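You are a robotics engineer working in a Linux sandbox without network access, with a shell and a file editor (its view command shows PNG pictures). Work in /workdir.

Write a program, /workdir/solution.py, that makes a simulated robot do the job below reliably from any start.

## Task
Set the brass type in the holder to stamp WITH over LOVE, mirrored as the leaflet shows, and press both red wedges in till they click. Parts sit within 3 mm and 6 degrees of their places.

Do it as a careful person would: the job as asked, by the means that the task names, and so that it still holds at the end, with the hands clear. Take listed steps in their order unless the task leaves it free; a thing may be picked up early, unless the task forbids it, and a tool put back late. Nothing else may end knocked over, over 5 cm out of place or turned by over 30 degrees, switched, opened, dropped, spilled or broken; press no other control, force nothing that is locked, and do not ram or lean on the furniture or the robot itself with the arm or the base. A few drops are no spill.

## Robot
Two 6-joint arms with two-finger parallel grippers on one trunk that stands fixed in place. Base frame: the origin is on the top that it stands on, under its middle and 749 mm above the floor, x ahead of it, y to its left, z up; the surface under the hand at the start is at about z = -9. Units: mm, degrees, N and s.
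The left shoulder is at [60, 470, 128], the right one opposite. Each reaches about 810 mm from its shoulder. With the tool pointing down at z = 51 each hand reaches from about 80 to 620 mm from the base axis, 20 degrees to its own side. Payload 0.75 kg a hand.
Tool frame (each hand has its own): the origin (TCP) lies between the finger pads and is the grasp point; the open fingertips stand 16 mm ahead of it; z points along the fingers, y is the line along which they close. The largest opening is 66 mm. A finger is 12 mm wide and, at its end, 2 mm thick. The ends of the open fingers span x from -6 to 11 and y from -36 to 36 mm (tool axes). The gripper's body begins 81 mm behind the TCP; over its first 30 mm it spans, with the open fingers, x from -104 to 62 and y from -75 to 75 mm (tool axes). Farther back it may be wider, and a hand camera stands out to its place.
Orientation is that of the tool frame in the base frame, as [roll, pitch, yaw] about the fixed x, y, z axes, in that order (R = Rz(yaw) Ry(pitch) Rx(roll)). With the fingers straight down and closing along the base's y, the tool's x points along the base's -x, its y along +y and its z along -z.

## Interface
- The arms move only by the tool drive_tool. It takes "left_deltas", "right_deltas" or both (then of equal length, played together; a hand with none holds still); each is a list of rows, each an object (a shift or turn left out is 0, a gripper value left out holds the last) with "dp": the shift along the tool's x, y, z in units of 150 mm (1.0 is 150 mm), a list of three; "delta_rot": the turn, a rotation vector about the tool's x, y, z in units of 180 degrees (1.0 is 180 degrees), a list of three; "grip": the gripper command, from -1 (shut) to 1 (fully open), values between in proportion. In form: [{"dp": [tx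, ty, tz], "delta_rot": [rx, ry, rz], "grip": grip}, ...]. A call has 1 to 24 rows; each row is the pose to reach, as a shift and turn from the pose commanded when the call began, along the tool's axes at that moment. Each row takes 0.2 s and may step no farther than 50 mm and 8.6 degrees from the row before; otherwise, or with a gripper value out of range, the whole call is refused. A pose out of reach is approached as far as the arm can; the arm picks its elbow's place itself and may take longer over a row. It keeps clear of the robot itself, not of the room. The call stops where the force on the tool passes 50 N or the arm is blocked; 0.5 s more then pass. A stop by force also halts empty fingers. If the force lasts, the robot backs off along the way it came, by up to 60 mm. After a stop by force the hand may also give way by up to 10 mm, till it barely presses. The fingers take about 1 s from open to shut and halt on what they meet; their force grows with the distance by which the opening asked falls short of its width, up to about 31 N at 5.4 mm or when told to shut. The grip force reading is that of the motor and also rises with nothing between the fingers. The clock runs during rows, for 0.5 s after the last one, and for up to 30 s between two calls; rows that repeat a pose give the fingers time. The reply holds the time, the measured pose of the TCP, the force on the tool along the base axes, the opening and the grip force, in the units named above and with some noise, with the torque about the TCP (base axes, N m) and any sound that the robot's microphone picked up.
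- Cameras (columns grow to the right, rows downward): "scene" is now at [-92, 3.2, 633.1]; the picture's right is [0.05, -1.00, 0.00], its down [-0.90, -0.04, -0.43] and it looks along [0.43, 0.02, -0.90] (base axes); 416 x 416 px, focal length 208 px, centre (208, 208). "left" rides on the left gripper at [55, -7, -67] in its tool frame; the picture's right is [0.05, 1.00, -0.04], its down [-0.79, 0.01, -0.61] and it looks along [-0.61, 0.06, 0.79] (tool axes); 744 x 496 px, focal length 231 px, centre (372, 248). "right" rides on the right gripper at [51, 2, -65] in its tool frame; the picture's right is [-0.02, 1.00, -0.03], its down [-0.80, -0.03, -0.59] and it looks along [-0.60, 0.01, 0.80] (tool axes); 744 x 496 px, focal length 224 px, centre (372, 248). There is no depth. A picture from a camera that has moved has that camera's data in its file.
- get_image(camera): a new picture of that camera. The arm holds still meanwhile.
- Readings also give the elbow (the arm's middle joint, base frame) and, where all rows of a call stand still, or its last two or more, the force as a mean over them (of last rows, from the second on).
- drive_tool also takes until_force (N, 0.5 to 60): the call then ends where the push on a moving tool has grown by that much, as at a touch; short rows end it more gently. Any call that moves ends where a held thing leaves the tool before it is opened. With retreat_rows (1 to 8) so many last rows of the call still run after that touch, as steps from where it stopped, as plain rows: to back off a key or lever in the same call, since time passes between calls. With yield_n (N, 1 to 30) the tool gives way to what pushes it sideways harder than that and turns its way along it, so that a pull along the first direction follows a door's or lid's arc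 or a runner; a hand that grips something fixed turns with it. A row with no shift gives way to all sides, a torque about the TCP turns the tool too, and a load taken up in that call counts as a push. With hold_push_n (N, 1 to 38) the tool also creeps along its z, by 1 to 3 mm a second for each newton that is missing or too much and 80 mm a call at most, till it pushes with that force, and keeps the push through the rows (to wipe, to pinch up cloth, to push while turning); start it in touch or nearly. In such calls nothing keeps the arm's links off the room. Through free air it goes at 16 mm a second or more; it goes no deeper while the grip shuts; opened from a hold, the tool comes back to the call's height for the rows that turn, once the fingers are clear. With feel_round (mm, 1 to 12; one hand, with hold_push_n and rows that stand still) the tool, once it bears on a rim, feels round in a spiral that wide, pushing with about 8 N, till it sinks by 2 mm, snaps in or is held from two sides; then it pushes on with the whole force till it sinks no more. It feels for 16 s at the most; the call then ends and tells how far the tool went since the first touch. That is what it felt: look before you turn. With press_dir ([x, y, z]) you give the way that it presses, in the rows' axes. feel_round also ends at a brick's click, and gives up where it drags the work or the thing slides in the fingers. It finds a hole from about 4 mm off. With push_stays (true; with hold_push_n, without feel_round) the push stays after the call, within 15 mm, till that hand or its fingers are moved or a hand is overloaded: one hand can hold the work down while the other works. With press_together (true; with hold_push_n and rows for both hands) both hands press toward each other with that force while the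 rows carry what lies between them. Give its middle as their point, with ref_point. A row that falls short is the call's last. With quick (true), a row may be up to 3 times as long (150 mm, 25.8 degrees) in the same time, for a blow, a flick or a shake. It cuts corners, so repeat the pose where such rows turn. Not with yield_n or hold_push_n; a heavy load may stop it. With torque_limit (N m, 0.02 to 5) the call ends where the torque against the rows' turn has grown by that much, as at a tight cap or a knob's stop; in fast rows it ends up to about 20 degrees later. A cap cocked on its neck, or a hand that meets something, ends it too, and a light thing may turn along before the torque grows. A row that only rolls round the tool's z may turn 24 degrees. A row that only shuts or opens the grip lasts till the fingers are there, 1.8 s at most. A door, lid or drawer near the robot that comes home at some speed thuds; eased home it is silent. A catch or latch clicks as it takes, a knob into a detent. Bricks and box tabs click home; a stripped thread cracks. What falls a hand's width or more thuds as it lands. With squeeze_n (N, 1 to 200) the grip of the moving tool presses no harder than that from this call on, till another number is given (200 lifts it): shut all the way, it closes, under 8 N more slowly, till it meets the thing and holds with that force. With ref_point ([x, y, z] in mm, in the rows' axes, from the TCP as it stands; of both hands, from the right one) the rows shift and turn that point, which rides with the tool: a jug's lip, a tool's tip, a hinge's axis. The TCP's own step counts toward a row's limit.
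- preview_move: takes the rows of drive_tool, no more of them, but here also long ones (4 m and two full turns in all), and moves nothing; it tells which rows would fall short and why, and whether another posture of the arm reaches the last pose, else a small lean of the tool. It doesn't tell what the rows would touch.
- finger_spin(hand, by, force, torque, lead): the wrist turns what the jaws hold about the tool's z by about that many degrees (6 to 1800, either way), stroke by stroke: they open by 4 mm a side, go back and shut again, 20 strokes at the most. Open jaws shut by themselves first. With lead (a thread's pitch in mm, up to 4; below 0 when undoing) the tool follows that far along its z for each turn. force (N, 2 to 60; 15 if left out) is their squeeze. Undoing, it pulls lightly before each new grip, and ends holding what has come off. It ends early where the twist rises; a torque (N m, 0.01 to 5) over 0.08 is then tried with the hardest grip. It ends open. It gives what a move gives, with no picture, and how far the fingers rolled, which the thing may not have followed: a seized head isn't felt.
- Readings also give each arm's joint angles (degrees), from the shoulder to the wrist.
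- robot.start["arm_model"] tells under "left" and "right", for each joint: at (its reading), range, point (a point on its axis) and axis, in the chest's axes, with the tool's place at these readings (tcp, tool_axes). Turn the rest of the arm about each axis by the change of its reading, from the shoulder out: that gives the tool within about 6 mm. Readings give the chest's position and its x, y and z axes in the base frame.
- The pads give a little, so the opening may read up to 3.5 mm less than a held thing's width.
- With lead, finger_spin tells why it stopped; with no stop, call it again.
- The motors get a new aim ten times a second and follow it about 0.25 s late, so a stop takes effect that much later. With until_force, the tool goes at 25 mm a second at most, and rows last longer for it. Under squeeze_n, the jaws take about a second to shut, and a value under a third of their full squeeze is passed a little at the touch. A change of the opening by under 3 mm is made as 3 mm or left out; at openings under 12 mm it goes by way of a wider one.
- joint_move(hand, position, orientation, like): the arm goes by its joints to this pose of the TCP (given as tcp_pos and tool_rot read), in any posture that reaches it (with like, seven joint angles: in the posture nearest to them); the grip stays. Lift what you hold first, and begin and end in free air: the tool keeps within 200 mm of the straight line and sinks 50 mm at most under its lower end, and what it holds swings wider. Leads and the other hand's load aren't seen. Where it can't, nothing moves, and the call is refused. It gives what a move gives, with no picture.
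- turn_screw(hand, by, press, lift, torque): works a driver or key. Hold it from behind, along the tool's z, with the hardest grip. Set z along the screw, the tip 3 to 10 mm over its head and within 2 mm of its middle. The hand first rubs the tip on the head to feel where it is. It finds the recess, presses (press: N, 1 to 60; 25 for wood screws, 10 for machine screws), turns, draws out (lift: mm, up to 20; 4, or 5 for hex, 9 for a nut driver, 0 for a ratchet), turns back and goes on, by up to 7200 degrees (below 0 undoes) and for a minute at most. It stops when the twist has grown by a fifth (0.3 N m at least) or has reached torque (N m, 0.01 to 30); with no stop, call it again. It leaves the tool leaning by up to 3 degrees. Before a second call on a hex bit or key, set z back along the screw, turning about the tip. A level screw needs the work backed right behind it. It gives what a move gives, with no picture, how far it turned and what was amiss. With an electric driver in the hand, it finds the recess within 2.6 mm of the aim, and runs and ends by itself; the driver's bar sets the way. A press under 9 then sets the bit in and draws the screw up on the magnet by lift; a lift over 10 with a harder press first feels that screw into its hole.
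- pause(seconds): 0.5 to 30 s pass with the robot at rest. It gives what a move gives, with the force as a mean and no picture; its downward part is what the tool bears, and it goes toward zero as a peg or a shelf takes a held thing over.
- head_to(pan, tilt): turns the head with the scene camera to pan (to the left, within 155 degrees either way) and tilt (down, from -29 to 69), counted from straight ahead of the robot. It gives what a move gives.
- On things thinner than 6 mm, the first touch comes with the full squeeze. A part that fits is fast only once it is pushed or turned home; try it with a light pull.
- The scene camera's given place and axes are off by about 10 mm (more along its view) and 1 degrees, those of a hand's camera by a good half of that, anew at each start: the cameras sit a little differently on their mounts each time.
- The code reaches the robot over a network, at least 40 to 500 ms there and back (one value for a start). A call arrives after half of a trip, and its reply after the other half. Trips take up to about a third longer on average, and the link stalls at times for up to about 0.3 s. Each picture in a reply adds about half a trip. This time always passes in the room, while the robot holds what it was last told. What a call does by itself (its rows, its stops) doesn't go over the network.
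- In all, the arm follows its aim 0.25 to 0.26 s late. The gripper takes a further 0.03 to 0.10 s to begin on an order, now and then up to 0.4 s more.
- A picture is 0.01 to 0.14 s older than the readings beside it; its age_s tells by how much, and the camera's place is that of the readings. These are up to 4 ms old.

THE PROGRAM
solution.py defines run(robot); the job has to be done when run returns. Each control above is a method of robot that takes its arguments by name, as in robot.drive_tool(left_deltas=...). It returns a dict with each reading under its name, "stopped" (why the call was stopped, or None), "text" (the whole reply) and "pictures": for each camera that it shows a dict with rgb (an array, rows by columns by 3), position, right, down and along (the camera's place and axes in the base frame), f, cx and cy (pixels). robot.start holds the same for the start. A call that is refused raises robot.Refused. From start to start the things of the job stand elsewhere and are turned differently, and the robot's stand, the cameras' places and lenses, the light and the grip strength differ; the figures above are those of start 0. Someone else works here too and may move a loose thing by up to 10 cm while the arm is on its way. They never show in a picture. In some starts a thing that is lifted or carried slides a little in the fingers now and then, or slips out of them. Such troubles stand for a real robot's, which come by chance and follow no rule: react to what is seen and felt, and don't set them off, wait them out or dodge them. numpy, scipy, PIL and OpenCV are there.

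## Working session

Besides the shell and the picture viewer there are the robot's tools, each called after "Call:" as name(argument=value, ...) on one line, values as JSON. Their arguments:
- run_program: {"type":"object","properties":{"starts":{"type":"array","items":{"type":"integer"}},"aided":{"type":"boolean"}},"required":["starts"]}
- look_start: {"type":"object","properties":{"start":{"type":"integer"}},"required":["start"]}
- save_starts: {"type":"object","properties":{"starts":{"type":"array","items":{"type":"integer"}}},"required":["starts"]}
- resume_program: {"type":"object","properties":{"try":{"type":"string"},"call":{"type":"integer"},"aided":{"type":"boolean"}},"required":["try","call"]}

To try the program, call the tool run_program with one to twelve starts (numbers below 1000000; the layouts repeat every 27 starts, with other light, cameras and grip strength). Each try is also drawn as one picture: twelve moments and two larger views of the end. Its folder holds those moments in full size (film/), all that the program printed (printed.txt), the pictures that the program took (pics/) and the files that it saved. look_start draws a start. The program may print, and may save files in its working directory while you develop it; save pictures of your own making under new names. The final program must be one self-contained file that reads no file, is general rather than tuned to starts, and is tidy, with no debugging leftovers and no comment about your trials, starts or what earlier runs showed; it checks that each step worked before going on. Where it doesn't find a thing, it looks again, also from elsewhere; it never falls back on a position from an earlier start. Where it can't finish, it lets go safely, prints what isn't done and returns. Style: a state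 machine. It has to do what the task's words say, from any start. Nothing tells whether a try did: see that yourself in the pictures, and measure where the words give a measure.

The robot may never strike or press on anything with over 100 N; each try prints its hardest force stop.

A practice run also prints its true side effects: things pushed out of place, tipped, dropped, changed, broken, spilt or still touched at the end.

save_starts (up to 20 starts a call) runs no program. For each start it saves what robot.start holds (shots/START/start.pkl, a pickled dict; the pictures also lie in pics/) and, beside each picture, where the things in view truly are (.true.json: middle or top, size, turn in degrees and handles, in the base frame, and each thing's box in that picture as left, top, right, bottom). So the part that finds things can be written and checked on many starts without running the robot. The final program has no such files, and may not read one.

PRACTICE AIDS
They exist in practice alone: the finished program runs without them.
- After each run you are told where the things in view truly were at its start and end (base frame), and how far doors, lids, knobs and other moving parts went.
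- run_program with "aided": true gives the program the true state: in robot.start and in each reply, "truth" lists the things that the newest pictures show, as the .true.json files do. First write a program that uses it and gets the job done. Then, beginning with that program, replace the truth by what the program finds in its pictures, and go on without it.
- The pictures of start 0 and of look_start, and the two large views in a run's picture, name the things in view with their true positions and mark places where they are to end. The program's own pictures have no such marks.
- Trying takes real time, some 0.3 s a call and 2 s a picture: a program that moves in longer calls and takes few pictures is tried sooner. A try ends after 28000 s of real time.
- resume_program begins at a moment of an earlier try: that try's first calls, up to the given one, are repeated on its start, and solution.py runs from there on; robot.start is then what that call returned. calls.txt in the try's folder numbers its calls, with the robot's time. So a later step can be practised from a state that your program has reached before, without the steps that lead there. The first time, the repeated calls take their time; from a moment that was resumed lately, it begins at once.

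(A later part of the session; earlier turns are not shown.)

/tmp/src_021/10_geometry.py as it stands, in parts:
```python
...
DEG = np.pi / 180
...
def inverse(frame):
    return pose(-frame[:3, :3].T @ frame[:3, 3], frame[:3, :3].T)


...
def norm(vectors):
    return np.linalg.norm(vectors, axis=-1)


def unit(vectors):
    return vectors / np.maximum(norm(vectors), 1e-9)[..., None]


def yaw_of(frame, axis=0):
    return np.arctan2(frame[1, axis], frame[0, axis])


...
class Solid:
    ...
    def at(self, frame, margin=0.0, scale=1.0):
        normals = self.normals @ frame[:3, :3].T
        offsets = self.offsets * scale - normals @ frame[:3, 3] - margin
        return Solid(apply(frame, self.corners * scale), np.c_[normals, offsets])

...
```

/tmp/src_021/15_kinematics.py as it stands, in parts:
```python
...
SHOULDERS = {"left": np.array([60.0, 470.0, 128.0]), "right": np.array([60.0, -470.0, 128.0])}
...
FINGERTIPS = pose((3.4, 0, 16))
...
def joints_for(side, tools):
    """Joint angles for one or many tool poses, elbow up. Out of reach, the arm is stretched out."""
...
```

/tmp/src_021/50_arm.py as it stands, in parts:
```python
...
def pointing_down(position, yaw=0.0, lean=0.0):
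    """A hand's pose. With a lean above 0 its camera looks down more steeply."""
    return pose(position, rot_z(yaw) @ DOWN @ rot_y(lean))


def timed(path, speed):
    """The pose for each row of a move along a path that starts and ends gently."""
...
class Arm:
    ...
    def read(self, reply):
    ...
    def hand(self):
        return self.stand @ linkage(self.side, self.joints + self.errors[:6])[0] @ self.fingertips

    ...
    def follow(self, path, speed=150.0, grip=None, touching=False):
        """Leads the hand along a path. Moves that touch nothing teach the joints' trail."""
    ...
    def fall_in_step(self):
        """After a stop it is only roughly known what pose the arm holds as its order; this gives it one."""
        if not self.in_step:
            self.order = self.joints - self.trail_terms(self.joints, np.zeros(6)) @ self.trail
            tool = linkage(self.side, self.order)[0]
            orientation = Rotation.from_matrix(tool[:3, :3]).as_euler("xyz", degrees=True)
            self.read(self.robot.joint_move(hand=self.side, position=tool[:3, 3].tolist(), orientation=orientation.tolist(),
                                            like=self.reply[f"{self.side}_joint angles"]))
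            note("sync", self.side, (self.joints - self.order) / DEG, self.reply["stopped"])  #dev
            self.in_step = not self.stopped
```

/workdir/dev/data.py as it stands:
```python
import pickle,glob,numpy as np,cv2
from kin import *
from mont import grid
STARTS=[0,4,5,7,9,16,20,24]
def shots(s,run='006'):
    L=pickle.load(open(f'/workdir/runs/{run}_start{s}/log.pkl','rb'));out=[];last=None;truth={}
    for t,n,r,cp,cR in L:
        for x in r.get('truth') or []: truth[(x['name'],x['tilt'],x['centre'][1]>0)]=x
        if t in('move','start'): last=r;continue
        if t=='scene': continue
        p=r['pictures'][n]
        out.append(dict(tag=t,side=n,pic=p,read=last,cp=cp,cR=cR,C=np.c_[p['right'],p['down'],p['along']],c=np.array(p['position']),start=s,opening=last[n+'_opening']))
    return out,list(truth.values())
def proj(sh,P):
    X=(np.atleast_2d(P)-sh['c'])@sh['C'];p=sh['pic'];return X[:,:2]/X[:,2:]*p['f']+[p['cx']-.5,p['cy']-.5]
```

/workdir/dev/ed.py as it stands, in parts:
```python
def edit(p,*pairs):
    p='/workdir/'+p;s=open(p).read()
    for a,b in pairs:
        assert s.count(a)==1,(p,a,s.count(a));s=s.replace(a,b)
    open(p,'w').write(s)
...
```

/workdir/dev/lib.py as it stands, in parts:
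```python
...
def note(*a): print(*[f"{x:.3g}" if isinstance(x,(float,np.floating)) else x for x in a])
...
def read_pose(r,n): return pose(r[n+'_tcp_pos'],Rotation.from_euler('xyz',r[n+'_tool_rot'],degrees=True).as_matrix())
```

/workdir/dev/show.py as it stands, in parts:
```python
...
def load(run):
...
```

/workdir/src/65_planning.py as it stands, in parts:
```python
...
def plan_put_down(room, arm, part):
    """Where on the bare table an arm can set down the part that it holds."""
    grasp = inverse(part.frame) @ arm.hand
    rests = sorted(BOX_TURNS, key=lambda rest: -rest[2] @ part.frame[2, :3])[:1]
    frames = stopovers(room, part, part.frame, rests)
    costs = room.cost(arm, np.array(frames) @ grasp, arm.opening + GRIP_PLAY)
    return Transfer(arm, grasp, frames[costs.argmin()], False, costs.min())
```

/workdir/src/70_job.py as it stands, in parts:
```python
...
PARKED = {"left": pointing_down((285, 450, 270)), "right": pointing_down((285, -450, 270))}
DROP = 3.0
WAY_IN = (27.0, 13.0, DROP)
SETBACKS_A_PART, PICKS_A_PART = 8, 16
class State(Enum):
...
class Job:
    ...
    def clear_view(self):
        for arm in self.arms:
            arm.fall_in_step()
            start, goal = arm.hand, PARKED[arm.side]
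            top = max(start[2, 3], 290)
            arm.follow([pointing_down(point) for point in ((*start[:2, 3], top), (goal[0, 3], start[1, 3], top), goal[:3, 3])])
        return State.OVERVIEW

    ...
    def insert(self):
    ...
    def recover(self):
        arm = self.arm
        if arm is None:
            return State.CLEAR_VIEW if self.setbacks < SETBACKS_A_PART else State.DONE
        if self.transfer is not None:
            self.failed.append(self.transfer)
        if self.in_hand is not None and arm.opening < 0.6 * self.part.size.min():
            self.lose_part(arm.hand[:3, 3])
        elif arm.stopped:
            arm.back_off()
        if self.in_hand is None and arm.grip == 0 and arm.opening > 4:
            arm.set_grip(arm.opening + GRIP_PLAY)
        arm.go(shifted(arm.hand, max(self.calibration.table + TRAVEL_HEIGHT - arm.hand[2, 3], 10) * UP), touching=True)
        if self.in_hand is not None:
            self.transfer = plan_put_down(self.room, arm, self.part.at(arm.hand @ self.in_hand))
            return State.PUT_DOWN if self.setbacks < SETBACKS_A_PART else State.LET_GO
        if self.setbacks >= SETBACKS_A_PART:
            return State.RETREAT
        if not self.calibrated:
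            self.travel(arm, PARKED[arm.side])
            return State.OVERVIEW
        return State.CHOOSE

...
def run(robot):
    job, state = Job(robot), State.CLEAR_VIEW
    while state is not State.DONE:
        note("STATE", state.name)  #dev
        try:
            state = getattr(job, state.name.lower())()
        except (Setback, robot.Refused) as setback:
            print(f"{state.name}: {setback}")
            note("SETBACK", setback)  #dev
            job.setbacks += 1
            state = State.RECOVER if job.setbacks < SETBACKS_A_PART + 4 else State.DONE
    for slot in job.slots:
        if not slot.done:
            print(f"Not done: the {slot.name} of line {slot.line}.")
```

```bash
cd /workdir && cat src/30_models.py src/40_detection.py src/45_overview.py
```

```text
# ------------------------------------------------------------------------- shapes of the things

FINGER_EDGE = np.array([(-19.4, 4.03, -40), (-4.93, -0.05, 0), (4.93, -0.05, 0), (4.93, 1.69, 0), (8.51, 9.77, -18)])
FINGER_ROOT = [(-5, 2, 0), (-27, 5, -61), (22, 5, -61), (-27, 24, -61), (22, 24, -61), (15, 20, -38)]
FINGER = [Solid(np.r_[FINGER_EDGE, FINGER_ROOT] * (1, side, 1)) for side in (1, -1)]


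def finger_model(opening):
    model = Model()
    for side in (1, -1):
        corners = (FINGER_EDGE + (0, opening / 2, 0)) * (1, side, 1)
        for first in (0, 1, 3):
            model.add_edge(*corners[first:first + 2][::-side], (0.6, 0, -0.8), DARK, 1.0, trim=1.0)
    return model


def finger_solids(tool, opening, margin):
    return [solid.at(tool @ pose((0, side * opening / 2, 0)), margin)
            for side, solid in zip((1, -1), FINGER)]


def rectangle(x_from, x_to, y_from, y_to, height):
    return np.array([(x_from, y_from, height), (x_to, y_from, height),
                     (x_to, y_to, height), (x_from, y_to, height)], float)



CHANNEL_LENGTH, CHANNEL_WIDTH, CHANNEL_DEPTH, LINE_OFFSET = 102.2, 25.8, 10.0, 24.0
HOLDER_FLOOR, TRAY_FLOOR, TRAY_RIM = 12.0, 5.0, 9.0


@lru_cache(None)
def holder_model():
    """The holder's frame lies in the channels' floor, x along the lines and y up the letters."""
    model = Model([Solid(box((-84.4, 84.4), (-55.4, 55.4), (-HOLDER_FLOOR, -1.2)))])
    end, inner, outer = CHANNEL_LENGTH / 2, LINE_OFFSET - CHANNEL_WIDTH / 2, LINE_OFFSET + CHANNEL_WIDTH / 2

    def add_face(xs, ys, height, layer, spacing):
        model.add_ring(rectangle(*sorted(xs), *sorted(ys), height), UP, layer, spacing, trim=1.5)

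    def add_wall(xs, ys, lead_x, lead_y):
        top = np.add(xs, lead_x), np.add(ys, lead_y)
        model.solids.append(Solid(np.r_[box(xs, ys, (0, CHANNEL_DEPTH - 3)), box(*top, (CHANNEL_DEPTH,))]))
        add_face(*top, CHANNEL_DEPTH, BRIGHT, 3.0)

    add_wall((-end, end), (-inner, inner), (-0.2, 0.2), (1.5, -1.5))
    for side in (1, -1):
        add_wall((-end, end), (side * outer, side * 50.1), (-0.2, 0.2), (side * 1.5, 0))
        add_wall((side * end, side * 80.1), (-50.1, 50.1), (side * 1.55, 0), 0)
        add_face((-end, end), (side * inner, side * outer), 0, BRIGHT, 4.0)
        add_face((side * 80, side * 106.6), (-11.5, 11.5), -8.4, METAL, 4.0)
    add_face((-84.4, 84.4), (-55.4, 55.4), -1.2, METAL, 8.0)
    return model


def both_halves(right):
    right = np.array(right, float)
    return np.r_[right, (right[::-1] * (-1, 1))[right[::-1, 0] > 0]]


def with_foot(head, flip=(1, -1), order=-1):
    return np.r_[head, np.array(head)[::order] * flip]


def oval(half_width, half_height):
    angles = np.arange(0, 360, 15) * DEG
    return np.c_[half_width * np.cos(angles), half_height * np.sin(angles)]


WEDGE = "wedge"
BODY_DEPTH, BODY_HEIGHT, TYPE_HEIGHT, WEDGE_HEIGHT = 25.0, 21.0, 23.5, 21.5
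REVERSIBLE = ("I", "H", "O", "N", WEDGE)
WIDTHS = dict(W=30, I=12, T=20, H=23, L=19, O=22.6, V=25.8, E=17.6, N=21.5, A=27.2, F=16.4, wedge=16)
GLYPHS = dict(
    W=[both_halves([(0, 4.2), (3.7, -9.6), (7.3, -9.6), (11.1, 7.3), (13.6, 7.3), (13.6, 9.6), (6.2, 9.6),
                    (6.2, 7.3), (7.75, 7.3), (5.25, -3.2), (1.75, 9.6)])],
    I=[both_halves(with_foot([(4.55, -9.6), (4.55, -7.3), (2.1, -7.3)]))],
    T=[both_halves([(3.7, -9.6), (3.7, -7.3), (2.05, -7.3), (2.05, 6.75), (6.25, 6.75), (6.25, 3.4),
                    (8.45, 3.4), (8.45, 9.6)])],
    H=[both_halves(with_foot([(4.3, -1.45), (4.3, -7.3), (2.65, -7.3), (2.65, -9.6), (10.15, -9.6),
                              (10.15, -7.3), (8.45, -7.3)]))],
    L=[np.array([(-7.85, -9.6), (7.85, -9.6), (7.85, -7.3), (6.3, -7.3), (6.3, 7.3), (7.85, 7.3), (7.85, 9.6),
                 (0.55, 9.6), (0.55, 7.3), (2.2, 7.3), (2.2, -6.75), (-5.65, -6.75), (-5.65, -3.4),
                 (-7.85, -3.4)])],
    O=[oval(9.85, 9.7), oval(5.75, 6.75)[::-1]],
    V=[both_halves([(1.8, -9.6), (8.4, 7.3), (11.35, 7.3), (11.35, 9.6), (3.85, 9.6), (3.85, 7.3), (4.9, 7.3),
                    (0, -4.7)])],
    E=[with_foot([(5.6, 7.3), (7.3, 7.3), (7.3, 9.6), (-7.3, 9.6), (-7.3, 3.8), (-5.05, 3.8), (-5.05, 6.75),
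                  (1.55, 6.75), (1.55, 1.35), (-3.45, 1.35)])],
    N=[with_foot([(3.4, 3.0), (3.4, -7.3), (1.7, -7.3), (1.7, -9.6), (9.25, -9.6), (9.25, -7.3), (7.5, -7.3),
                  (7.5, 7.3), (9.25, 7.3), (9.25, 9.6), (1.7, 9.6), (1.7, 7.3), (2.4, 7.3)], (-1, -1), 1)],
    A=[both_halves([(4.7, -4.6), (5.8, -7.3), (4.65, -7.3), (4.65, -9.6), (12.1, -9.6), (12.1, -7.3),
                    (9.2, -7.3), (1.8, 9.6)]), both_halves([(0, 5.4), (3.4, -2.2)])],
    F=[np.array([(-0.8, -9.6), (6.7, -9.6), (6.7, -7.3), (4.95, -7.3), (4.95, 7.3), (6.7, 7.3), (6.7, 9.6),
                 (-6.7, 9.6), (-6.7, 3.8), (-4.45, 3.8), (-4.45, 6.75), (0.85, 6.75), (0.85, 1.35),
                 (-2.6, 1.35), (-2.6, -1.35), (0.85, -1.35), (0.85, -7.3), (-0.8, -7.3)])])


@lru_cache(None)
def body_of(name):
    """A part's frame lies in the middle of its foot, x along the line and y up the letter."""
    x, y = WIDTHS[name] / 2, BODY_DEPTH / 2
    height, (cut_x, cut_y, cut_z) = (WEDGE_HEIGHT, (4, 1, 7.2)) if name == WEDGE else (BODY_HEIGHT, (1, 1, 1.5))
    return Solid(np.r_[box((-x, x), (-y, y), (cut_z, height)), rectangle(cut_x - x, x - cut_x, cut_y - y, y - cut_y, 0)])


@lru_cache(None)
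def block_model(name):
    model = Model([body_of(name)])
    model.add_outline(body_of(name), RED if name == WEDGE else BRASS, 2.5)
    model.add_outline(body_of(name), CREASE, 8.0)
    return model


@lru_cache(None)
def part_model(name, tumbled=False):
    model = Model([body_of(name)])
    if name == WEDGE:
        model.add_outline(body_of(name), RED, 1.0)
        model.add_outline(body_of(name), CREASE, 3.0)
        return model
    model.add_outline(body_of(name), BRASS, 1.5, skip=UP)
    if tumbled:
        model.add_outline(body_of(name), CREASE, 4.0, skip=UP)
    x, y = WIDTHS[name] / 2 - 0.5, BODY_DEPTH / 2 - 0.5
    model.add_ring(rectangle(-x, x, -y, y, BODY_HEIGHT), UP, DARK, 1.5)
    for ring in GLYPHS[name]:
        model.add_ring(np.c_[ring * 1.007, np.full(len(ring), TYPE_HEIGHT)], UP, BRIGHT, 1.2, trim=0.3)
    return model


def size_of(name):
    return np.array([WIDTHS[name], BODY_DEPTH, WEDGE_HEIGHT if name == WEDGE else TYPE_HEIGHT])


@dataclass(eq=False)
class Part:
    """A letter or a wedge, with how well the picture that it was found in agrees with it."""
    name: str
    frame: np.ndarray
    scale: float
    score: float = 1.0

    @classmethod
    def resting(cls, name, scale, spot, rotation):
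        """The part as it lies, so turned, with its middle over a spot on the ground."""
        size = size_of(name) * scale
        middle = spot + UP * (np.abs(rotation[2]) @ size / 2)
        return cls(name, pose(middle - rotation[:, 2] * size[2] / 2, rotation), scale)

    def at(self, frame):
        return Part(self.name, frame, self.scale, self.score)

    @property
    def size(self):
        return size_of(self.name) * self.scale

    @property
    def middle(self):
        return apply(self.frame, UP * self.size / 2)

    @property
    def ground(self):
        return self.middle[2] - np.abs(self.frame[2, :3]) @ self.size / 2

    @property
    def tumbled(self):
        return bool(self.frame[2, 2] < 0.8)

    @property
    def model(self):
        return part_model(self.name, self.tumbled)

    def solid(self, margin=0.0):
        return body_of(self.name).at(self.frame, margin, self.scale)

# ---------------------------------------------------------- finding parts with a hand's camera

SURE = 0.87
FACE_YAWS = np.arange(0, 360, 12) * DEG
UPRIGHT = np.eye(3)
ON_SIDE = rot_y(90 * DEG)
RESTS = (UPRIGHT, ON_SIDE, ON_SIDE.T, rot_x(90 * DEG), rot_x(-90 * DEG), rot_x(180 * DEG))


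def draw_face(name, yaw, pixels, step):
    """A letter's face from above, dark with a bright glyph, on a square of middling brightness."""
    fine = 4
    canvas = np.full((pixels * fine, pixels * fine), 0.65, np.float32)
    x, y = WIDTHS[name] / 2 - 0.5, BODY_DEPTH / 2 - 0.5
    for rings, shade in (([rectangle(-x, x, -y, y, 0)[:, :2]], 0.15), (GLYPHS[name], 1.0)):
        corners = [(ring @ rot_z(yaw)[:2, :2].T / step + pixels / 2) * fine - 0.5 for ring in rings]
        cv2.fillPoly(canvas, [np.round(ring * 8).astype(np.int32) for ring in corners], shade, shift=3)
    return cv2.resize(canvas, (pixels, pixels), interpolation=cv2.INTER_AREA)


@lru_cache(None)
def face_patterns():
    """Each letter's face under each yaw, and masks of the faces with a narrow border, as columns."""
    patterns, masks = [], []
    for name, yaw in itertools.product(GLYPHS, FACE_YAWS):
        mask = np.all(np.abs(plane_grid(31, 1.3) @ rot_z(yaw)) < size_of(name) / 2 + 1.5, 2).ravel()
        pattern = cv2.GaussianBlur(draw_face(name, yaw, 31, 1.3), (0, 0), 0.8).ravel()
        patterns.append(unit((pattern - pattern[mask].mean()) * mask) / np.sqrt(mask.sum()))
        masks.append(mask / mask.sum())
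    return np.array(patterns, np.float32).T, np.array(masks, np.float32).T


def plane_grid(pixels, step):
    """A square of points round the origin, with x along the columns and y along the rows."""
    x, y = np.meshgrid(*[(np.arange(pixels) - (pixels - 1) / 2) * step] * 2)
    return np.dstack([x, y, np.zeros_like(x)])


def likeness(view, part, covers=()):
    """The correlation between a letter's glyph and what the picture shows in its place."""
    flat = plane_grid(60, 0.5)
    points = apply(inverse(view.pose) @ part.frame, (flat + UP * TYPE_HEIGHT) * part.scale)
    inside = (np.abs(flat[..., 0]) < WIDTHS[part.name] / 2 - 2) & (np.abs(flat[..., 1]) < BODY_DEPTH / 2 - 2)
    inside[inside] = view.shows(points[inside], covers)
    if inside.sum() < 400:
        return 0.0
    drawn = cv2.GaussianBlur(draw_face(part.name, 0, 60, 0.5), (0, 0), 1.6 * points[30, 30, 2] / view.focal)
    return np.corrcoef(drawn[inside], sample(view.layers[BRIGHT], view.project(points))[inside] + 1e-3 * drawn[inside])[0, 1]


@lru_cache(8)
def tinted(view, name):
    """1 for each pixel that has the colour of this part's sides."""
    red, green, blue = cv2.split(cv2.GaussianBlur(view.rgb, (0, 0), 0.8) + 4)
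    if name == WEDGE:
        return np.uint8((red > 1.75 * green) & (red * blue > 1.25 * green ** 2) & (red > 30))
    yellow = cv2.GaussianBlur(np.log(np.minimum(green, 1.05 * red) / blue), (0, 0), 1.0)
    return np.uint8((cv2.morphologyEx(yellow, cv2.MORPH_TOPHAT, np.ones((71, 71), np.uint8)) > 0.3) & (yellow > 0.5))


def redness(view, wedge, covers):
    """Near 1 if the picture is red just inside a wedge's outline, and not just outside it."""
    points, normals, layers, _ = wedge.model.visible(view, inverse(view.pose) @ wedge.frame, wedge.scale, covers)
    if RED not in layers:
        return 0.0
    pixels, inward = view.project(points[layers == RED])[None], 3 * normals[layers == RED]
    inside = np.mean(sample(view.layers[RED], pixels + inward) > 0)
    return min(inside / 0.65, 1) - np.mean(sample(tinted(view, WEDGE), pixels - inward))


def in_camera(view, deviations, axes=np.eye(3)):
    """The covariance in a camera's axes of a pose with these deviations along the given axes."""
    turn = np.kron(np.eye(2), view.pose[:3, :3].T @ axes)
    return turn @ np.diag(deviations ** 2) @ turn.T


def fit_part(view, part, doubt, covers=(), reaches=(4, 3, 2, 1.5), search=0):
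    """The part drawn on to the picture, after a search of so many mm across the line of sight."""
    model, prior = part.model, inverse(view.pose) @ part.frame
    starts = [prior]
    if search:
        across = np.linalg.svd(prior[None, :3, 3])[2][::-1]
        shifts = box(*[np.arange(-search, search + 0.1, 0.8)] * 2, (0,)) @ across
        starts += rough_poses(view, model, [prior], part.scale, shifts, 2, covers, blur=1.2)
    fits = [fit_model(view, model, start, part.scale, doubt, reaches, covers, prior) for start in starts]
    found = [Part(part.name, view.pose @ fit.frame, part.scale, fit.support) for fit in fits]
    for each in found:
        if part.name == WEDGE:
            each.score *= redness(view, each, covers)
        elif not part.tumbled and unit(prior[:3, 3]) @ prior[:3, 2] < -0.45:
            each.score = (each.score + 2 * likeness(view, each, covers)) / 3
    return max(found, key=lambda each: each.score)


def face_matches(view, centre, scale, radius):
    """Spots on the ground where a letter may stand, and how well each letter matches there under each yaw."""
    step = 1.3 * scale
    ground = plane_grid(int(2 * radius / step), step) + centre
    points = apply(inverse(view.pose), ground + UP * TYPE_HEIGHT * scale)
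    plan = cv2.GaussianBlur(np.log(sample(view.layers[BRIGHT], view.project(points)).clip(0) + 40), (0, 0), 0.6)
    inner = np.s_[15:-15, 15:-15]
    busy = cv2.blur((plan - cv2.blur(plan, (7, 7))) ** 2, (11, 11))[inner] > 0.008
    busy[busy] = view.shows(points[inner][busy])
    windows = np.lib.stride_tricks.sliding_window_view(plan, (31, 31))[busy].reshape(-1, 31 * 31)
    patterns, masks = face_patterns()
    matches = windows @ patterns / np.sqrt(windows ** 2 @ masks - (windows @ masks) ** 2 + 0.015)
    return ground[inner][busy], matches.reshape(-1, len(GLYPHS), len(FACE_YAWS))


def upright_letters(view, centre, scale, radius):
    """The letters that stand round this point on the ground."""
    spots, matches = face_matches(view, centre, scale, radius)
    left, letters = matches.max((1, 2)), []
    while np.any(left > 0.5) and len(letters) < 20:
        away, fits = norm(spots - spots[left.argmax()]), []
        near = matches[away < 9]
        for letter in np.argsort(-near.max((0, 2)))[:4]:
            spot, yaw = np.unravel_index(near[:, letter].argmax(), near[:, letter].shape)
            name = list(GLYPHS)[letter]
            for flip in (0, np.pi)[:1 if name in REVERSIBLE else 2]:
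                guess = Part.resting(name, scale, spots[away < 9][spot], rot_z(FACE_YAWS[yaw] + flip))
                fits.append(fit_part(view, guess, in_camera(view, spread(8, (1, 1, 8))), reaches=(2.5, 2, 1.5, 1.5)))
        letters.append(max(fits, key=lambda fit: fit.score))
        left[away < (18 if letters[-1].score >= SURE else 10) * scale] = 0
    return [letter for letter in letters if letter.score > 0.7
            and not any(other.score > letter.score and norm(other.middle - letter.middle) < 15 for other in letters)]


def unexplained(view, name, known):
    """The pixels of each patch of a part's colour that doesn't belong to one of the known parts."""
    mask = tinted(view, name).copy()
    for part in known:
        corners = apply(inverse(view.pose), part.middle + 1.4 * (part.solid().corners - part.middle))
        if corners[:, 2].min() > 20:
            cv2.fillConvexPoly(mask, cv2.convexHull(view.project(corners).astype(np.int32)), 0)
    return patches(cv2.morphologyEx(mask, cv2.MORPH_OPEN, np.ones((4, 4), np.uint8)))


def patches(mask, least=40):
    """The pixels of each connected part of a mask."""
    count, labels, stats, _ = cv2.connectedComponentsWithStats(mask.astype(np.uint8))
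    return [np.argwhere(labels == label)[:, ::-1] for label in range(1, count) if stats[label, cv2.CC_STAT_AREA] >= least]


def resting_wedge(view, scale, pixel, ground, covers):
    """The wedge that is seen at this pixel, if it rests flat on the ground."""
    fits = []
    shifts = box(*[np.arange(-6, 6.1, 1.0)] * 2, (0,)) @ view.pose[:3, :3]
    for rest in RESTS:
        height = Part.resting(WEDGE, scale, ground * UP, rest).middle[2]
        spot = np.r_[view.on_plane(pixel, height)[:2], ground]
        frames = [inverse(view.pose) @ Part.resting(WEDGE, scale, spot, rot_z(yaw * DEG) @ rest).frame
                  for yaw in range(0, 180, 10)]
        for frame in rough_poses(view, part_model(WEDGE), frames, scale, shifts, 2, covers, blur=1.5):
            wedge = fit_part(view, Part(WEDGE, view.pose @ frame, scale), in_camera(view, spread(4, (1, 1, 8))), covers)
            wedge.score -= 0.002 * max(abs(wedge.ground - ground) - 3, 0) ** 2
            fits.append(wedge)
    return max(fits, key=lambda fit: fit.score)


def held_part(view, part, hand, covers):
    """A part between the fingers: as it sat before, unless the picture shows that it has slid or swung."""
    doubt = in_camera(view, spread((0.4, 0.3, 0.4), 0.6), hand[:3, :3])
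    steady = fit_part(view, part, doubt, covers, (2, 1.5, 1.5))
    fingers = inverse(view.pose) @ hand
    frames = [fingers @ pose(rotation=rot_y(swing * DEG)) @ inverse(hand) @ part.frame for swing in range(-42, 43, 6)]
    shifts = box(np.arange(-9, 9.1, 0.9), (0,), np.arange(-9, 12.1, 1.2)) @ fingers[:3, :3].T
    doubt = in_camera(view, spread((1.5, 0.3, 1.5), (0.6, 4, 0.6)), hand[:3, :3])
    slid = max((fit_part(view, part.at(view.pose @ frame), doubt, covers, (3, 2, 1.5))
                for frame in rough_poses(view, part.model, frames, part.scale, shifts, 5, covers, blur=1.5)),
               key=lambda each: each.score)
    note("in hand", part.name, *[x for each in (steady, slid) for x in (each.score, (difference(inverse(hand) @ each.frame, inverse(hand) @ part.frame) / spread(1, 1)).round(1))])  #dev
    return slid if slid.score > steady.score + 0.05 else steady


def grounded(view, part, ground):
    """The part moved along the line of sight till it rests at this height."""
    sight = unit(part.middle - view.pose[:3, 3])
    return part.at(shifted(part.frame, sight * (ground - part.ground) / sight[2]))

# ------------------------------------------------------------ the table, seen by the head camera

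MAP_CELL = 5.0
MAP_CORNER = np.array([-100.0, -900.0])
MAP_POINTS = np.dstack(np.mgrid[0:240, 0:360]) * MAP_CELL + MAP_CORNER


def disc(diameter):
    return cv2.getStructuringElement(cv2.MORPH_ELLIPSE, (int(diameter / MAP_CELL) | 1,) * 2)


def reshaped(mask, *steps):
    """A mask on the map after these (operation, diameter) steps."""
    for operation, diameter in steps:
        mask = cv2.morphologyEx(mask.astype(np.uint8), operation, disc(diameter))
    return mask > 0


def hull_mask(points):
    cells = np.round((points - MAP_CORNER) / MAP_CELL)[:, ::-1].astype(np.int32)
    return cv2.fillConvexPoly(np.zeros(MAP_POINTS.shape[:2], np.uint8), cv2.convexHull(cells), 1) > 0


def map_patches(mask, least):
    return [cells[:, ::-1] * MAP_CELL + MAP_CORNER for cells in patches(mask, least / MAP_CELL ** 2)]


def look_up(grid, corner, cell, points):
    cells = np.clip(np.round((points - corner) / cell).astype(int), 0, np.array(grid.shape) - 1)
    return grid[tuple(np.moveaxis(cells, -1, 0))]


class Overview:
    """Where the table's sides, the holder, the trays, red spots, bare table and tall things are, to some 20 mm."""

    def __init__(self, view):
        x, y = MAP_POINTS[..., 0], np.abs(MAP_POINTS[..., 1])
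        grey, brown, lighter = self.mixture(view, (x > 50) & (x < 200) & (y < 300), (x > 50) & (x < 520) & (y < 400))
        table = (np.abs(grey) < 0.55 - 0.5 * lighter.clip(0)) & (np.abs(brown) < 0.4) & (lighter > -0.7)
        self.bare = reshaped(table, (cv2.MORPH_OPEN, 20))
        top = hull_mask(np.concatenate(map_patches(reshaped(table & (x < 700) & (y < 720), (cv2.MORPH_OPEN, 50)), 8000)))
        self.sides = np.array([np.median(np.max(side * MAP_POINTS[..., 1] * top, 1)[50:110]) for side in (1, -1)])
        wood = reshaped(top & (brown > 0.5), (cv2.MORPH_CLOSE, 15), (cv2.MORPH_OPEN, 70))
        self.trays = [cv2.boxPoints(cv2.minAreaRect(patch.astype(np.float32))) for patch in map_patches(wood, 25000)]
        red = top & (grey > 0.6) & (brown > 0.9 - 0.2 * grey.clip(0, 3.5)) & (grey + brown > 1.9)
        low = reshaped(wood, (cv2.MORPH_CLOSE, 40)) | reshaped(red, (cv2.MORPH_DILATE, 15))
        other = reshaped(~table & ~low, (cv2.MORPH_CLOSE, 10), (cv2.MORPH_OPEN, 25), (cv2.MORPH_CLOSE, 20))
        metal = reshaped(~table & ~wood & (grey > 0.2) & (lighter > -0.7), (cv2.MORPH_OPEN, 10), (cv2.MORPH_CLOSE, 45))
        self.holder = self.find_holder(metal, other, top & (x > 120) & (x < 550) & (y < 300))
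        other &= ~hull_mask(box((-72, 80), (-110, 110), (0,))[:, :2] + self.holder)
        amid_clutter = cv2.blur(other.astype(np.float32), (17, 17)) > 0.45
        self.red_spots = [patch.mean(0) for patch in map_patches(red & ~amid_clutter, 40)]
        robot = (norm(MAP_POINTS) < 70) | (x < 180) & (y > 345)
        self.columns = self.find_columns(view.pose[:3, 3], other, top & ~robot)

    @staticmethod
    def mixture(view, mostly_table, work):
        """Each map cell's tint as shares of grey and of the trays' brown in the table's colour,
        and its brightness against the table's."""
        ground = np.dstack([MAP_POINTS, np.zeros(MAP_POINTS.shape[:2])])
        plan = sample(view.rgb, view.project(apply(inverse(view.pose), ground)))
        logs = np.log(cv2.GaussianBlur(plan, (0, 0), 0.8).clip(0) + 8)
        colour = logs - logs[..., 1:2] * (1, 0, 1)
        colour -= np.median(colour[mostly_table], 0)
        tints = colour[work & (colour[..., 1] > -0.35)][:, ::2]
        kinds = np.array([(0, 0), (0.2, 0.17), (0.39, -0.13)])
        for _ in range(3):
            nearest = np.argmin(norm(tints[:, None] - kinds), 1)
            kinds = np.array([np.median(np.r_[tints[nearest == kind], kinds[kind:kind + 1]], 0) for kind in range(3)])
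        shares = (colour[..., ::2] - kinds[0]) @ np.linalg.inv(kinds[1:] - kinds[0])
        return shares[..., 0], shares[..., 1], colour[..., 1]

    @staticmethod
    def find_holder(metal, other, allowed):
        """The holder is a patch of metal of its size with little else round it."""
        inner, outer = (cv2.blur(mask.astype(np.float32), size) for mask, size in ((metal, (33, 21)), (other, (55, 41))))
        return MAP_POINTS.reshape(-1, 2)[np.argmax((inner - outer) * allowed)]

    @staticmethod
    def find_columns(eye, other, allowed):
        """Seen from above, a tall thing is a streak that runs from its foot away from the camera."""
        columns = []
        ranges = np.arange(100, 1300, MAP_CELL)
        inland = reshaped(allowed, (cv2.MORPH_ERODE, 50))
        for angle in np.arange(-85, 85, 0.7) * DEG:
            line = eye[:2] + ranges[:, None] * (np.cos(angle), np.sin(angle))
            covered = np.r_[False, look_up(other, MAP_CORNER, MAP_CELL, line[:-1]), False]
            for first, last in np.flatnonzero(np.diff(covered)).reshape(-1, 2):
                height = eye[2] * (1 - (ranges[first] + 25) / ranges[last])
                if height > 50 and look_up(inland, MAP_CORNER, MAP_CELL, line[first]):
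                    columns += [(*spot, min(height + 15, 300)) for spot in line[first:first + 8]]
        return np.array(columns).reshape(-1, 3)
```

```bash
cd /workdir/dev && cat lib.py | head -40 && cat > s1.py <<'EOF'
from lib import *
np.set_printoptions(precision=0,suppress=True,linewidth=200)
rows=[]
for s in range(80):
    st=pickle.load(open(f'/workdir/shots/{s}/start.pkl','rb'))
    for side in('left','right'):
        h=read_pose(st,side)@FINGERTIPS
        q=joints_for(side,h@inverse(FINGERTIPS))/DEG
        rows.append((q[2],s,side,h[:3,3],q, yaw_of(h)/DEG))
rows.sort(key=lambda r:r[0])
for r in rows[:27]: print(*r)
EOF
python3 s1.py; cat ../shots/23/pics/*scene*.true.json | python3 -c "
import json,sys
d=json.load(sys.stdin)
for t in (d if isinstance(d,list) else d.get('things',d)): print(str(t)[:200])"
```

```text
import glob,os
for _f in sorted(glob.glob('/workdir/src/*.py')):
    exec(compile(open(_f).read(),_f,'exec'))
def note(*a): print(*[f"{x:.3g}" if isinstance(x,(float,np.floating)) else x for x in a])
def record(*a,**k): pass
from data import shots,STARTS,grid
import pickle
np.set_printoptions(precision=2,suppress=True,linewidth=200)
def draw(view,items,crop=None,z=2):
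    im=cv2.resize(view.rgb.astype('u1')[...,::-1],None,fx=z,fy=z,interpolation=cv2.INTER_CUBIC)
    for model,frame,scale,covers in items:
        P,N,Ly,_=model.visible(view,frame,scale,covers)
        if not len(P): continue
        u=view.project(P);g=find_edges(view,u,N,Ly,2)
        for p,e in zip(u,g):
            cv2.circle(im,tuple(np.round(((p+.5)*z-.5)*16).astype(int)),16,(0,255,0) if abs(e)<.8 else (0,0,255),-1,cv2.LINE_AA,4)
    if crop is not None:
        x,y,w,h=[int(v) for v in crop];im=cv2.copyMakeBorder(im,400*z,400*z,400*z,400*z,cv2.BORDER_CONSTANT)[(y+400)*z:(y+400+h)*z,(x+400)*z:(x+400+w)*z]
    return im[::-1,::-1].copy()
def read_pose(r,n): return pose(r[n+'_tcp_pos'],Rotation.from_euler('xyz',r[n+'_tool_rot'],degrees=True).as_matrix())
15.510659354788633 38 right [285.  15. 188.] [ 65.  50.  16.   0. 116.  65.] -179.8
15.604593816699754 67 right [285.  10. 194.] [ 65.  49.  16.   0. 117.  64.] -179.8
17.080756636145516 46 right [349. -24. 192.] [ 57.  48.  17.   0. 116.  57.] -179.8
17.300986215248926 35 left [349.  25. 192.] [-57.  48.  17.  -0. 116. -56.] 179.7
24.441990656271315 59 right [285.   7. 192.] [ 64.  45.  24.  -0. 112.  64.] -179.8
26.053116366590178 68 right [286.   4. 195.] [ 64.  43.  26.   0. 112.  64.] -179.9
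26.419782975717258 24 right [286.   4. 195.] [ 64.  43.  26.   0. 111.  64.] -179.9
26.898589517636832 57 right [285.   6. 190.] [ 64.  43.  27.   0. 111.  64.] -179.8
29.499970219286606 62 left [347.  33. 192.] [-56.  42.  29.   0. 110. -56.] 179.7
31.197026821249768 70 right [285.   1. 190.] [ 64.  41.  31.   0. 109.  64.] -179.8
31.404262125720386 23 left [347.  38. 196.] [-56.  40.  31.   0. 109. -56.] 179.6
35.08072650014253 8 left [346.  40. 192.] [-56.  39.  35.  -0. 107. -56.] 179.7
35.4528551046284 52 right [283. -41. 247.] [ 62.  32.  35.  -0. 113.  62.] -179.8
36.57488064020579 19 right [282. -43. 248.] [ 62.  32.  37.   0. 113.  62.] -179.7
37.78082908102177 50 left [284.  10. 196.] [-64.  37.  38.  -0. 106. -63.] 179.6
38.310915260494156 51 right [285. -11. 196.] [ 63.  37.  38.   0. 106.  63.] -179.8
38.69338866787932 78 right [346. -48. 195.] [ 56.  36.  39.   0. 106.  55.] -179.9
40.0207670798539 77 left [284.  14. 196.] [-63.  36.  40.  -0. 105. -63.] 179.6
40.73354693949095 2 right [284. -14. 194.] [ 63.  35.  41.   0. 105.  63.] -179.8
41.28426045242943 9 right [281. -50. 247.] [ 62.  29.  41.   0. 111.  62.] -179.9
41.70495111986101 54 right [285. -13. 189.] [ 63.  35.  42.   0. 104.  63.] -179.7
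42.963555433164814 3 right [285. -16. 191.] [ 63.  35.  43.  -0. 103.  63.] -179.7
43.490825579584175 6 right [345. -55. 194.] [ 55.  34.  43.  -0. 104.  55.] -179.8
43.53565918713121 73 right [282. -41. 228.] [ 62.  30.  44.   0. 108.  62.] -179.8
44.0211799427289 65 right [284. -16. 188.] [ 63.  34.  44.   0. 103.  63.] -179.8
45.55947078047194 36 right [282. -44. 228.] [ 62.  29.  46.   0. 107.  62.] -179.9
45.9220659692293 56 right [281. -44. 227.] [ 62.  29.  46.   0. 106.  62.] -179.7
{'name': 'letter w type', 'centre': [332.0, 305.0, 15.0], 'size': [28.0, 23.0, 22.0], 'yaw': -107.0, 'tilt': 0, 'foot_top_z': [5.0, 26.0], 'box': [129, 169, 139, 177]}
{'name': 'letter i type', 'centre': [334.0, -284.0, 15.0], 'size': [11.0, 23.0, 22.0], 'yaw': -77.0, 'tilt': 0, 'foot_top_z': [5.0, 26.0]}
{'name': 'letter t type', 'centre': [344.0, -327.0, 15.0], 'size': [19.0, 23.0, 22.0], 'yaw': -80.0, 'tilt': 0, 'foot_top_z': [5.0, 26.0], 'box': [272, 162, 279, 170]}
{'name': 'letter h type', 'centre': [233.0, 356.0, 15.0], 'size': [21.0, 23.0, 22.0], 'yaw': -93.0, 'tilt': 0, 'foot_top_z': [5.0, 26.0], 'box': [115, 190, 123, 197]}
{'name': 'letter l type', 'centre': [272.0, -281.0, 15.0], 'size': [18.0, 23.0, 22.0], 'yaw': 168.0, 'tilt': 0, 'foot_top_z': [5.0, 26.0], 'box': [265, 177, 271, 183]}
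{'name': 'letter o type', 'centre': [264.0, -383.0, 15.0], 'size': [21.0, 23.0, 22.0], 'yaw': 35.0, 'tilt': 0, 'foot_top_z': [5.0, 26.0], 'box': [287, 177, 296, 185]}
{'name': 'letter v type', 'centre': [247.0, -208.0, 15.0], 'size': [24.0, 23.0, 22.0], 'yaw': -25.0, 'tilt': 0, 'foot_top_z': [5.0, 26.0], 'box': [248, 182, 256, 190]}
{'name': 'letter e type', 'centre': [201.0, 238.0, 15.0], 'size': [16.0, 23.0, 22.0], 'yaw': 43.0, 'tilt': 0, 'foot_top_z': [5.0, 26.0], 'box': [143, 195, 151, 203]}
{'name': 'locking wedge', 'centre': [238.0, 12.0, 7.0], 'size': [15.0, 23.0, 20.0], 'yaw': 136.0, 'tilt': 90, 'foot_top_z': [0.0, 15.0], 'box': [198, 186, 205, 194]}
{'name': 'locking wedge', 'centre': [317.0, 354.0, 15.0], 'size': [15.0, 23.0, 20.0], 'yaw': 41.0, 'tilt': 0, 'foot_top_z': [5.0, 25.0], 'box': [119, 172, 126, 179]}
{'name': 'type setting leaflet', 'centre': [568.0, 42.0, 139.0], 'size': [440.0, 202.0, 278.0], 'yaw': -92.0, 'tilt': 0, 'foot_top_z': [0.0, 278.0], 'box': [128, 62, 248, 149]}
{'name': 'letter n type', 'centre': [316.0, 228.0, 16.0], 'size': [23.0, 27.0, 23.0], 'yaw': -87.0, 'tilt': 0, 'foot_top_z': [5.0, 27.0], 'box': [148, 171, 155, 179]}
{'name': 'wooden type tray', 'centre': [301.0, -274.0, 4.0], 'size': [253.0, 202.0, 9.0], 'yaw': -76.0, 'tilt': 0, 'foot_top_z': [0.0, 9.0], 'box': [231, 152, 300, 203]}
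{'name': 'letter f type', 'centre': [327.0, -189.0, 16.0], 'size': [17.0, 27.0, 23.0], 'yaw': -76.0, 'tilt': 0, 'foot_top_z': [5.0, 27.0], 'box': [242, 166, 249, 174]}
{'name': 'wooden type tray', 'centre': [267.0, 302.0, 4.0], 'size': [253.0, 202.0, 9.0], 'yaw': -87.0, 'tilt': 0, 'foot_top_z': [0.0, 9.0], 'box': [100, 165, 164, 211]}
{'name': 'letter a type', 'centre': [222.0, 300.0, 15.0], 'size': [29.0, 27.0, 22.0], 'yaw': -87.0, 'tilt': 0, 'foot_top_z': [5.0, 26.0], 'box': [128, 191, 137, 199]}
```

```bash
cd /workdir && cat dev/ed.py && cat build.py && cat dev/verdict.py && cat > /tmp/e.py <<'EOF'
import sys; sys.path.insert(0,'/workdir/dev')
from ed import *
edit('/workdir/src/70_job.py',
('''            start, goal = arm.hand, PARKED[arm.side]
            top = max(start[2, 3], 290)
            arm.follow([pointing_down(point) for point in ((*start[:2, 3], top), (goal[0, 3], start[1, 3], top), goal[:3, 3])])
''','''            start, shoulder, goal = arm.hand[:3, 3], SHOULDERS[arm.side][:2], PARKED[arm.side][:3, 3]
            x, y = shoulder + unit(start[:2] - shoulder) * min(norm(start[:2] - shoulder), REACH_UP_HIGH)
            top = max(start[2], 290)
            arm.follow([pointing_down(point) for point in ((x, y, top), (goal[0], y, top), goal)])
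'''),
('''DROP = 3.0
''','''REACH_UP_HIGH = 430.0
DROP = 3.0
'''),
('''        if self.in_hand is not None:
            self.transfer = plan_put_down(self.room, arm, self.part.at(arm.hand @ self.in_hand))
            return State.PUT_DOWN if self.setbacks < SETBACKS_A_PART else State.LET_GO
        if self.setbacks >= SETBACKS_A_PART:
            return State.RETREAT
''','''        if self.setbacks >= SETBACKS_A_PART:
            return State.RETREAT if self.in_hand is None else State.LET_GO
        if self.in_hand is not None:
            self.transfer = plan_put_down(self.room, arm, self.part.at(arm.hand @ self.in_hand))
            return State.PUT_DOWN
'''),
('except (Setback, robot.Refused) as setback','except (Setback, robot.Refused, ValueError, cv2.error) as setback'))
edit('/workdir/src/50_arm.py',
('''            self.read(self.robot.joint_move(hand=self.side, position=tool[:3, 3].tolist(), orientation=orientation.tolist(),
                                            like=self.reply[f"{self.side}_joint angles"]))
            note("sync", self.side, (self.joints - self.order) / DEG, self.reply["stopped"])  #dev
            self.in_step = not self.stopped
''','''            with suppress(self.robot.Refused):
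                self.read(self.robot.joint_move(hand=self.side, position=tool[:3, 3].tolist(),
                                                orientation=orientation.tolist(), like=self.reply[f"{self.side}_joint angles"]))
                note("sync", self.side, (self.joints - self.order) / DEG, self.reply["stopped"])  #dev
                self.in_step = not self.stopped
'''))
EOF
python3 /tmp/e.py; cd dev; cat > s1.py <<'EOF'
from lib import *
import json
np.set_printoptions(precision=0,suppress=True,linewidth=200)
rows=[]
for s in range(80):
    st=pickle.load(open(f'/workdir/shots/{s}/start.pkl','rb'))
    things=[]
    for f in glob.glob(f'/workdir/shots/{s}/pics/*.true.json'):
        d=json.load(open(f)); things+=d if isinstance(d,list) else d['things']
    for side in('left','right'):
        h=read_pose(st,side)@FINGERTIPS;start=h[:3,3];sh=SHOULDERS[side][:2];top=max(h[2,3],290);g=PARKED[side][:3,3]
        x,y=sh+unit(start[:2]-sh)*min(norm(start[:2]-sh),REACH_UP_HIGH)
        P=timed([h]+[pointing_down(p) for p in ((x,y,top),(g[0],y,top),g)],150)
        q=joints_for(side,P@inverse(FINGERTIPS))/DEG
        rows.append((q[:,2].min(),s,side,h[:3,3],q[0],q[:,4].max()))
rows.sort(key=lambda r:r[0])
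for r in rows[:10]: print(*r)
print(max(r[-1] for r in rows))
EOF
python3 s1.py
```

```text
def edit(p,*pairs):
    p='/workdir/'+p;s=open(p).read()
    for a,b in pairs:
        assert s.count(a)==1,(p,a,s.count(a));s=s.replace(a,b)
    open(p,'w').write(s)
def between(p,a,b,new):
    p='/workdir/'+p;s=open(p).read();i=s.index(a);j=len(s) if b is None else s.index(b,i+1)
    open(p,'w').write(s[:i]+new+s[j:])
import glob,sys,re
# usage: build.py final | build.py dev [extra.py]
text="".join(open(f).read()+("\n" if True else "") for f in sorted(glob.glob('/workdir/src/*.py'))).rstrip()+"\n"
if sys.argv[1]=='final':
    text="".join(l for l in text.splitlines(True) if not l.rstrip().endswith('#dev'))
else:
    for f in sys.argv[2:]: text+="\n\n"+open(f).read()
    text+=open('/workdir/dev/devtail.py').read()
text=re.sub(r"\n{4,}","\n\n\n",text)
compile(text,'solution.py','exec');open('/workdir/solution.py','w').write(text);print(len(text.splitlines()),'lines')
# judges aided runs from the truth in log.pkl, and lists the setbacks
import pickle,sys,re,glob,numpy as np,os
for run in sorted(sum([glob.glob(f'/workdir/runs/{a}*') for a in sys.argv[1:]],[]),key=lambda r:(r.split('_')[0],int(r.split('start')[1]))):
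    if not os.path.exists(run+'/notes.txt'): print(run,'no notes');continue
    N=open(run+'/notes.txt').read().splitlines();P=open(run+'/printed.txt').read()
    snaps=sum('snap' in l for l in N if 'REPLY' in l)
    pf=[re.findall(r'[-\d.]+',N[i+1])[-1] for i,l in enumerate(N) if 'REPLY' in l and 'snap' in l and 'press' in N[i+1]]
    print(os.path.basename(run),'OK ' if 'Not done' not in P and 'CRASH' not in P else 'FAIL',N[-1],'snaps',snaps,pf,'picks',sum('STATE PICK' in l for l in N),'search',sum('STATE SEARCH' in l for l in N))
    for l in N:
        if 'SETBACK' in l or 'CRASH' in l or ('REPLY' in l and 'snap' not in l and 'left the tool' not in l): print('    ',l[:170])
    # truth at the end, if logged
    try:
        L=pickle.load(open(run+'/log.pkl','rb'));T=[m['reply']['truth'] for m in L if m['kind']=='call' and m['reply'].get('pictures') and m['reply'].get('truth')]
        if T:
            last={}
            for t in T[-3:]:
                ws=[x for x in t if 'wedge' in x['name']]
                for x in t:
                    if 'wedge' not in x['name']: last[x['name']]=x
                if len(ws)==2: last['w0'],last['w1']=sorted(ws,key=lambda x:-x['centre'][0])
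            order=[['letter %s type'%c for c in 'with']+['w0'],['letter %s type'%c for c in 'love']+['w1']]
            gaps=[np.linalg.norm(np.diff([last[n]['centre'] for n in line],axis=0),axis=1).round() for line in order]
            if max(map(max,gaps))>28: print('     TRUTH BAD',gaps)
    except Exception as e: print('     truth?',repr(e))Traceback (most recent call last):
  File "/tmp/e.py", line 3, in <module>
    edit('/workdir/src/70_job.py',
    ~~~~^^^^^^^^^^^^^^^^^^^^^^^^^^
    ('''            start, goal = arm.hand, PARKED[arm.side]
    ^^^^^^^^^^^^^^^^^^^^^^^^^^^^^^^^^^^^^^^^^^^^^^^^^^^^^^^^
    ...<21 lines>...
    '''),
    ^^^^^
    ('except (Setback, robot.Refused) as setback','except (Setback, robot.Refused, ValueError, cv2.error) as setback'))
    ^^^^^^^^^^^^^^^^^^^^^^^^^^^^^^^^^^^^^^^^^^^^^^^^^^^^^^^^^^^^^^^^^^^^^^^^^^^^^^^^^^^^^^^^^^^^^^^^^^^^^^^^^^^^^^^^^^^
  File "/workdir/dev/ed.py", line 2, in edit
    p='/workdir/'+p;s=open(p).read()
                      ~~~~^^^
FileNotFoundError: [Errno 2] No such file or directory: '/workdir//workdir/src/70_job.py'
Traceback (most recent call last):
  File "/workdir/dev/s1.py", line 12, in <module>
    x,y=sh+unit(start[:2]-sh)*min(norm(start[:2]-sh),REACH_UP_HIGH)
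                                                     ^^^^^^^^^^^^^
NameError: name 'REACH_UP_HIGH' is not defined
```

```bash
cd /workdir && sed -i "s#edit('/workdir/#edit('#" /tmp/e.py && python3 /tmp/e.py; cd dev; python3 s1.py; cd ..; python3 build.py dev; ls runs/023_start23; cat runs/023_start23/printed.txt; cat dev/devtail.py
```

```text
22.845592101233937 38 right [285.  15. 188.] [ 65.  45.  23.   0. 113.  65.] 114.26661731117389
22.871485262367507 67 right [285.  10. 194.] [ 65.  45.  23.   0. 114.  64.] 114.67901939998791
23.3906747868989 46 right [349. -24. 192.] [ 57.  45.  23.   0. 113.  57.] 113.01258978071048
23.498128480398005 35 left [349.  25. 192.] [-57.  44.  23.  -0. 113. -56.] 113.11374580889182
28.040382488123615 59 right [285.   7. 192.] [ 64.  42.  28.  -0. 111.  64.] 114.69116277901357
29.261716486292926 68 right [286.   4. 195.] [ 64.  41.  29.   0. 111.  64.] 114.97624735379688
29.544317207155707 24 right [286.   4. 195.] [ 64.  41.  30.   0. 110.  64.] 114.99514813089297
29.930037007498775 57 right [285.   6. 190.] [ 64.  41.  30.   0. 110.  64.] 114.67041616647772
32.01578454098287 62 left [347.  33. 192.] [-56.  40.  32.   0. 109. -56.] 111.92838725132167
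33.46831352122236 70 right [285.   1. 190.] [ 64.  39.  33.   0. 108.  64.] 114.83387736528377
114.99514813089297
2065 lines
calls.txt
film
film.png
log.pkl
notes.txt
pics
printed.txt
solution.py
CLEAR_VIEW: the left arm was stopped: out of reach
[401 p137 737s] cpu 37.6


import pickle as _pickle, time as _time, traceback as _traceback
np.set_printoptions(precision=2, suppress=True, linewidth=250)
_LOG = []
_N = {"call": 0, "pic": 0, "t": 0}
_OUT = []
def note(*a):
    _OUT.append(f"[{_N['call']} p{_N['pic']} {_N['t']:.0f}s] " + " ".join(f"{x:.3g}" if isinstance(x, (float, np.floating)) else " ".join(str(x).split()) for x in a))
def record(kind, **kw):
    _LOG.append(dict(kind=kind, call=_N["call"], pic=_N["pic"], **kw))
class _Spy:
    def __init__(s, r): s.r = r; s.start = r.start; s.Refused = r.Refused
    def __getattr__(s, n):
        def f(**kw):
            r = getattr(s.r, n)(**kw); _N["call"] += 1; _N["pic"] += bool(r.get("pictures")); _N["t"] = r.get("time", _N["t"])
            record("call", name=n, kw=kw, reply={k: ({c: {a: b for a, b in p.items() if a != "rgb"} for c, p in v.items()} if k == "pictures" else v) for k, v in r.items()})
            if r.get("stopped") or any(w in r["text"].lower() for w in ("sound", "click", "thud", "heard")): note("REPLY", n, r.get("stopped"), "|", [l for l in r["text"].splitlines() if not l.startswith(("left_", "right_", "chest", "head", "time"))])
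            return r
        return f
_run = run
def run(robot):
    t0 = _time.process_time(); record("start", reply={k: v for k, v in robot.start.items() if k != "pictures"})
    try: _run(_Spy(robot))
    except Exception: note("CRASH", _traceback.format_exc()); print("CRASH", _traceback.format_exc()[-600:])
    note("cpu", _time.process_time() - t0)
    _pickle.dump(_LOG, open("log.pkl", "wb")); open("notes.txt", "w").write("\n".join(_OUT) + "\n")
    print(_OUT[-1])
_fit_part = fit_part
def _pack(solids): return [(s.corners, np.c_[s.normals, s.offsets]) for s in solids]
def fit_part(view, part, doubt, covers=(), *a, **k):
    import sys
    r = _fit_part(view, part, doubt, covers, *a, **k)
    who = sys._getframe(1).f_code.co_name
    if who not in ("upright_letters", "resting_wedge", "fit_in_views"):
        record("fit", who=who, name=part.name, prior=part.frame.copy(), scale=part.scale, doubt=doubt, covers=_pack(covers), fingers=_pack(view.covers), pose=view.pose, a=a, k=k, frame=r.frame.copy(), score=r.score)
    return r
_upright = upright_letters
def upright_letters(view, centre, scale, radius):
    r = _upright(view, centre, scale, radius)
    record("scan", centre=centre, scale=scale, radius=radius, pose=view.pose, fingers=_pack(view.covers), found=[(p.name, p.frame, p.score) for p in r])
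    return r
```

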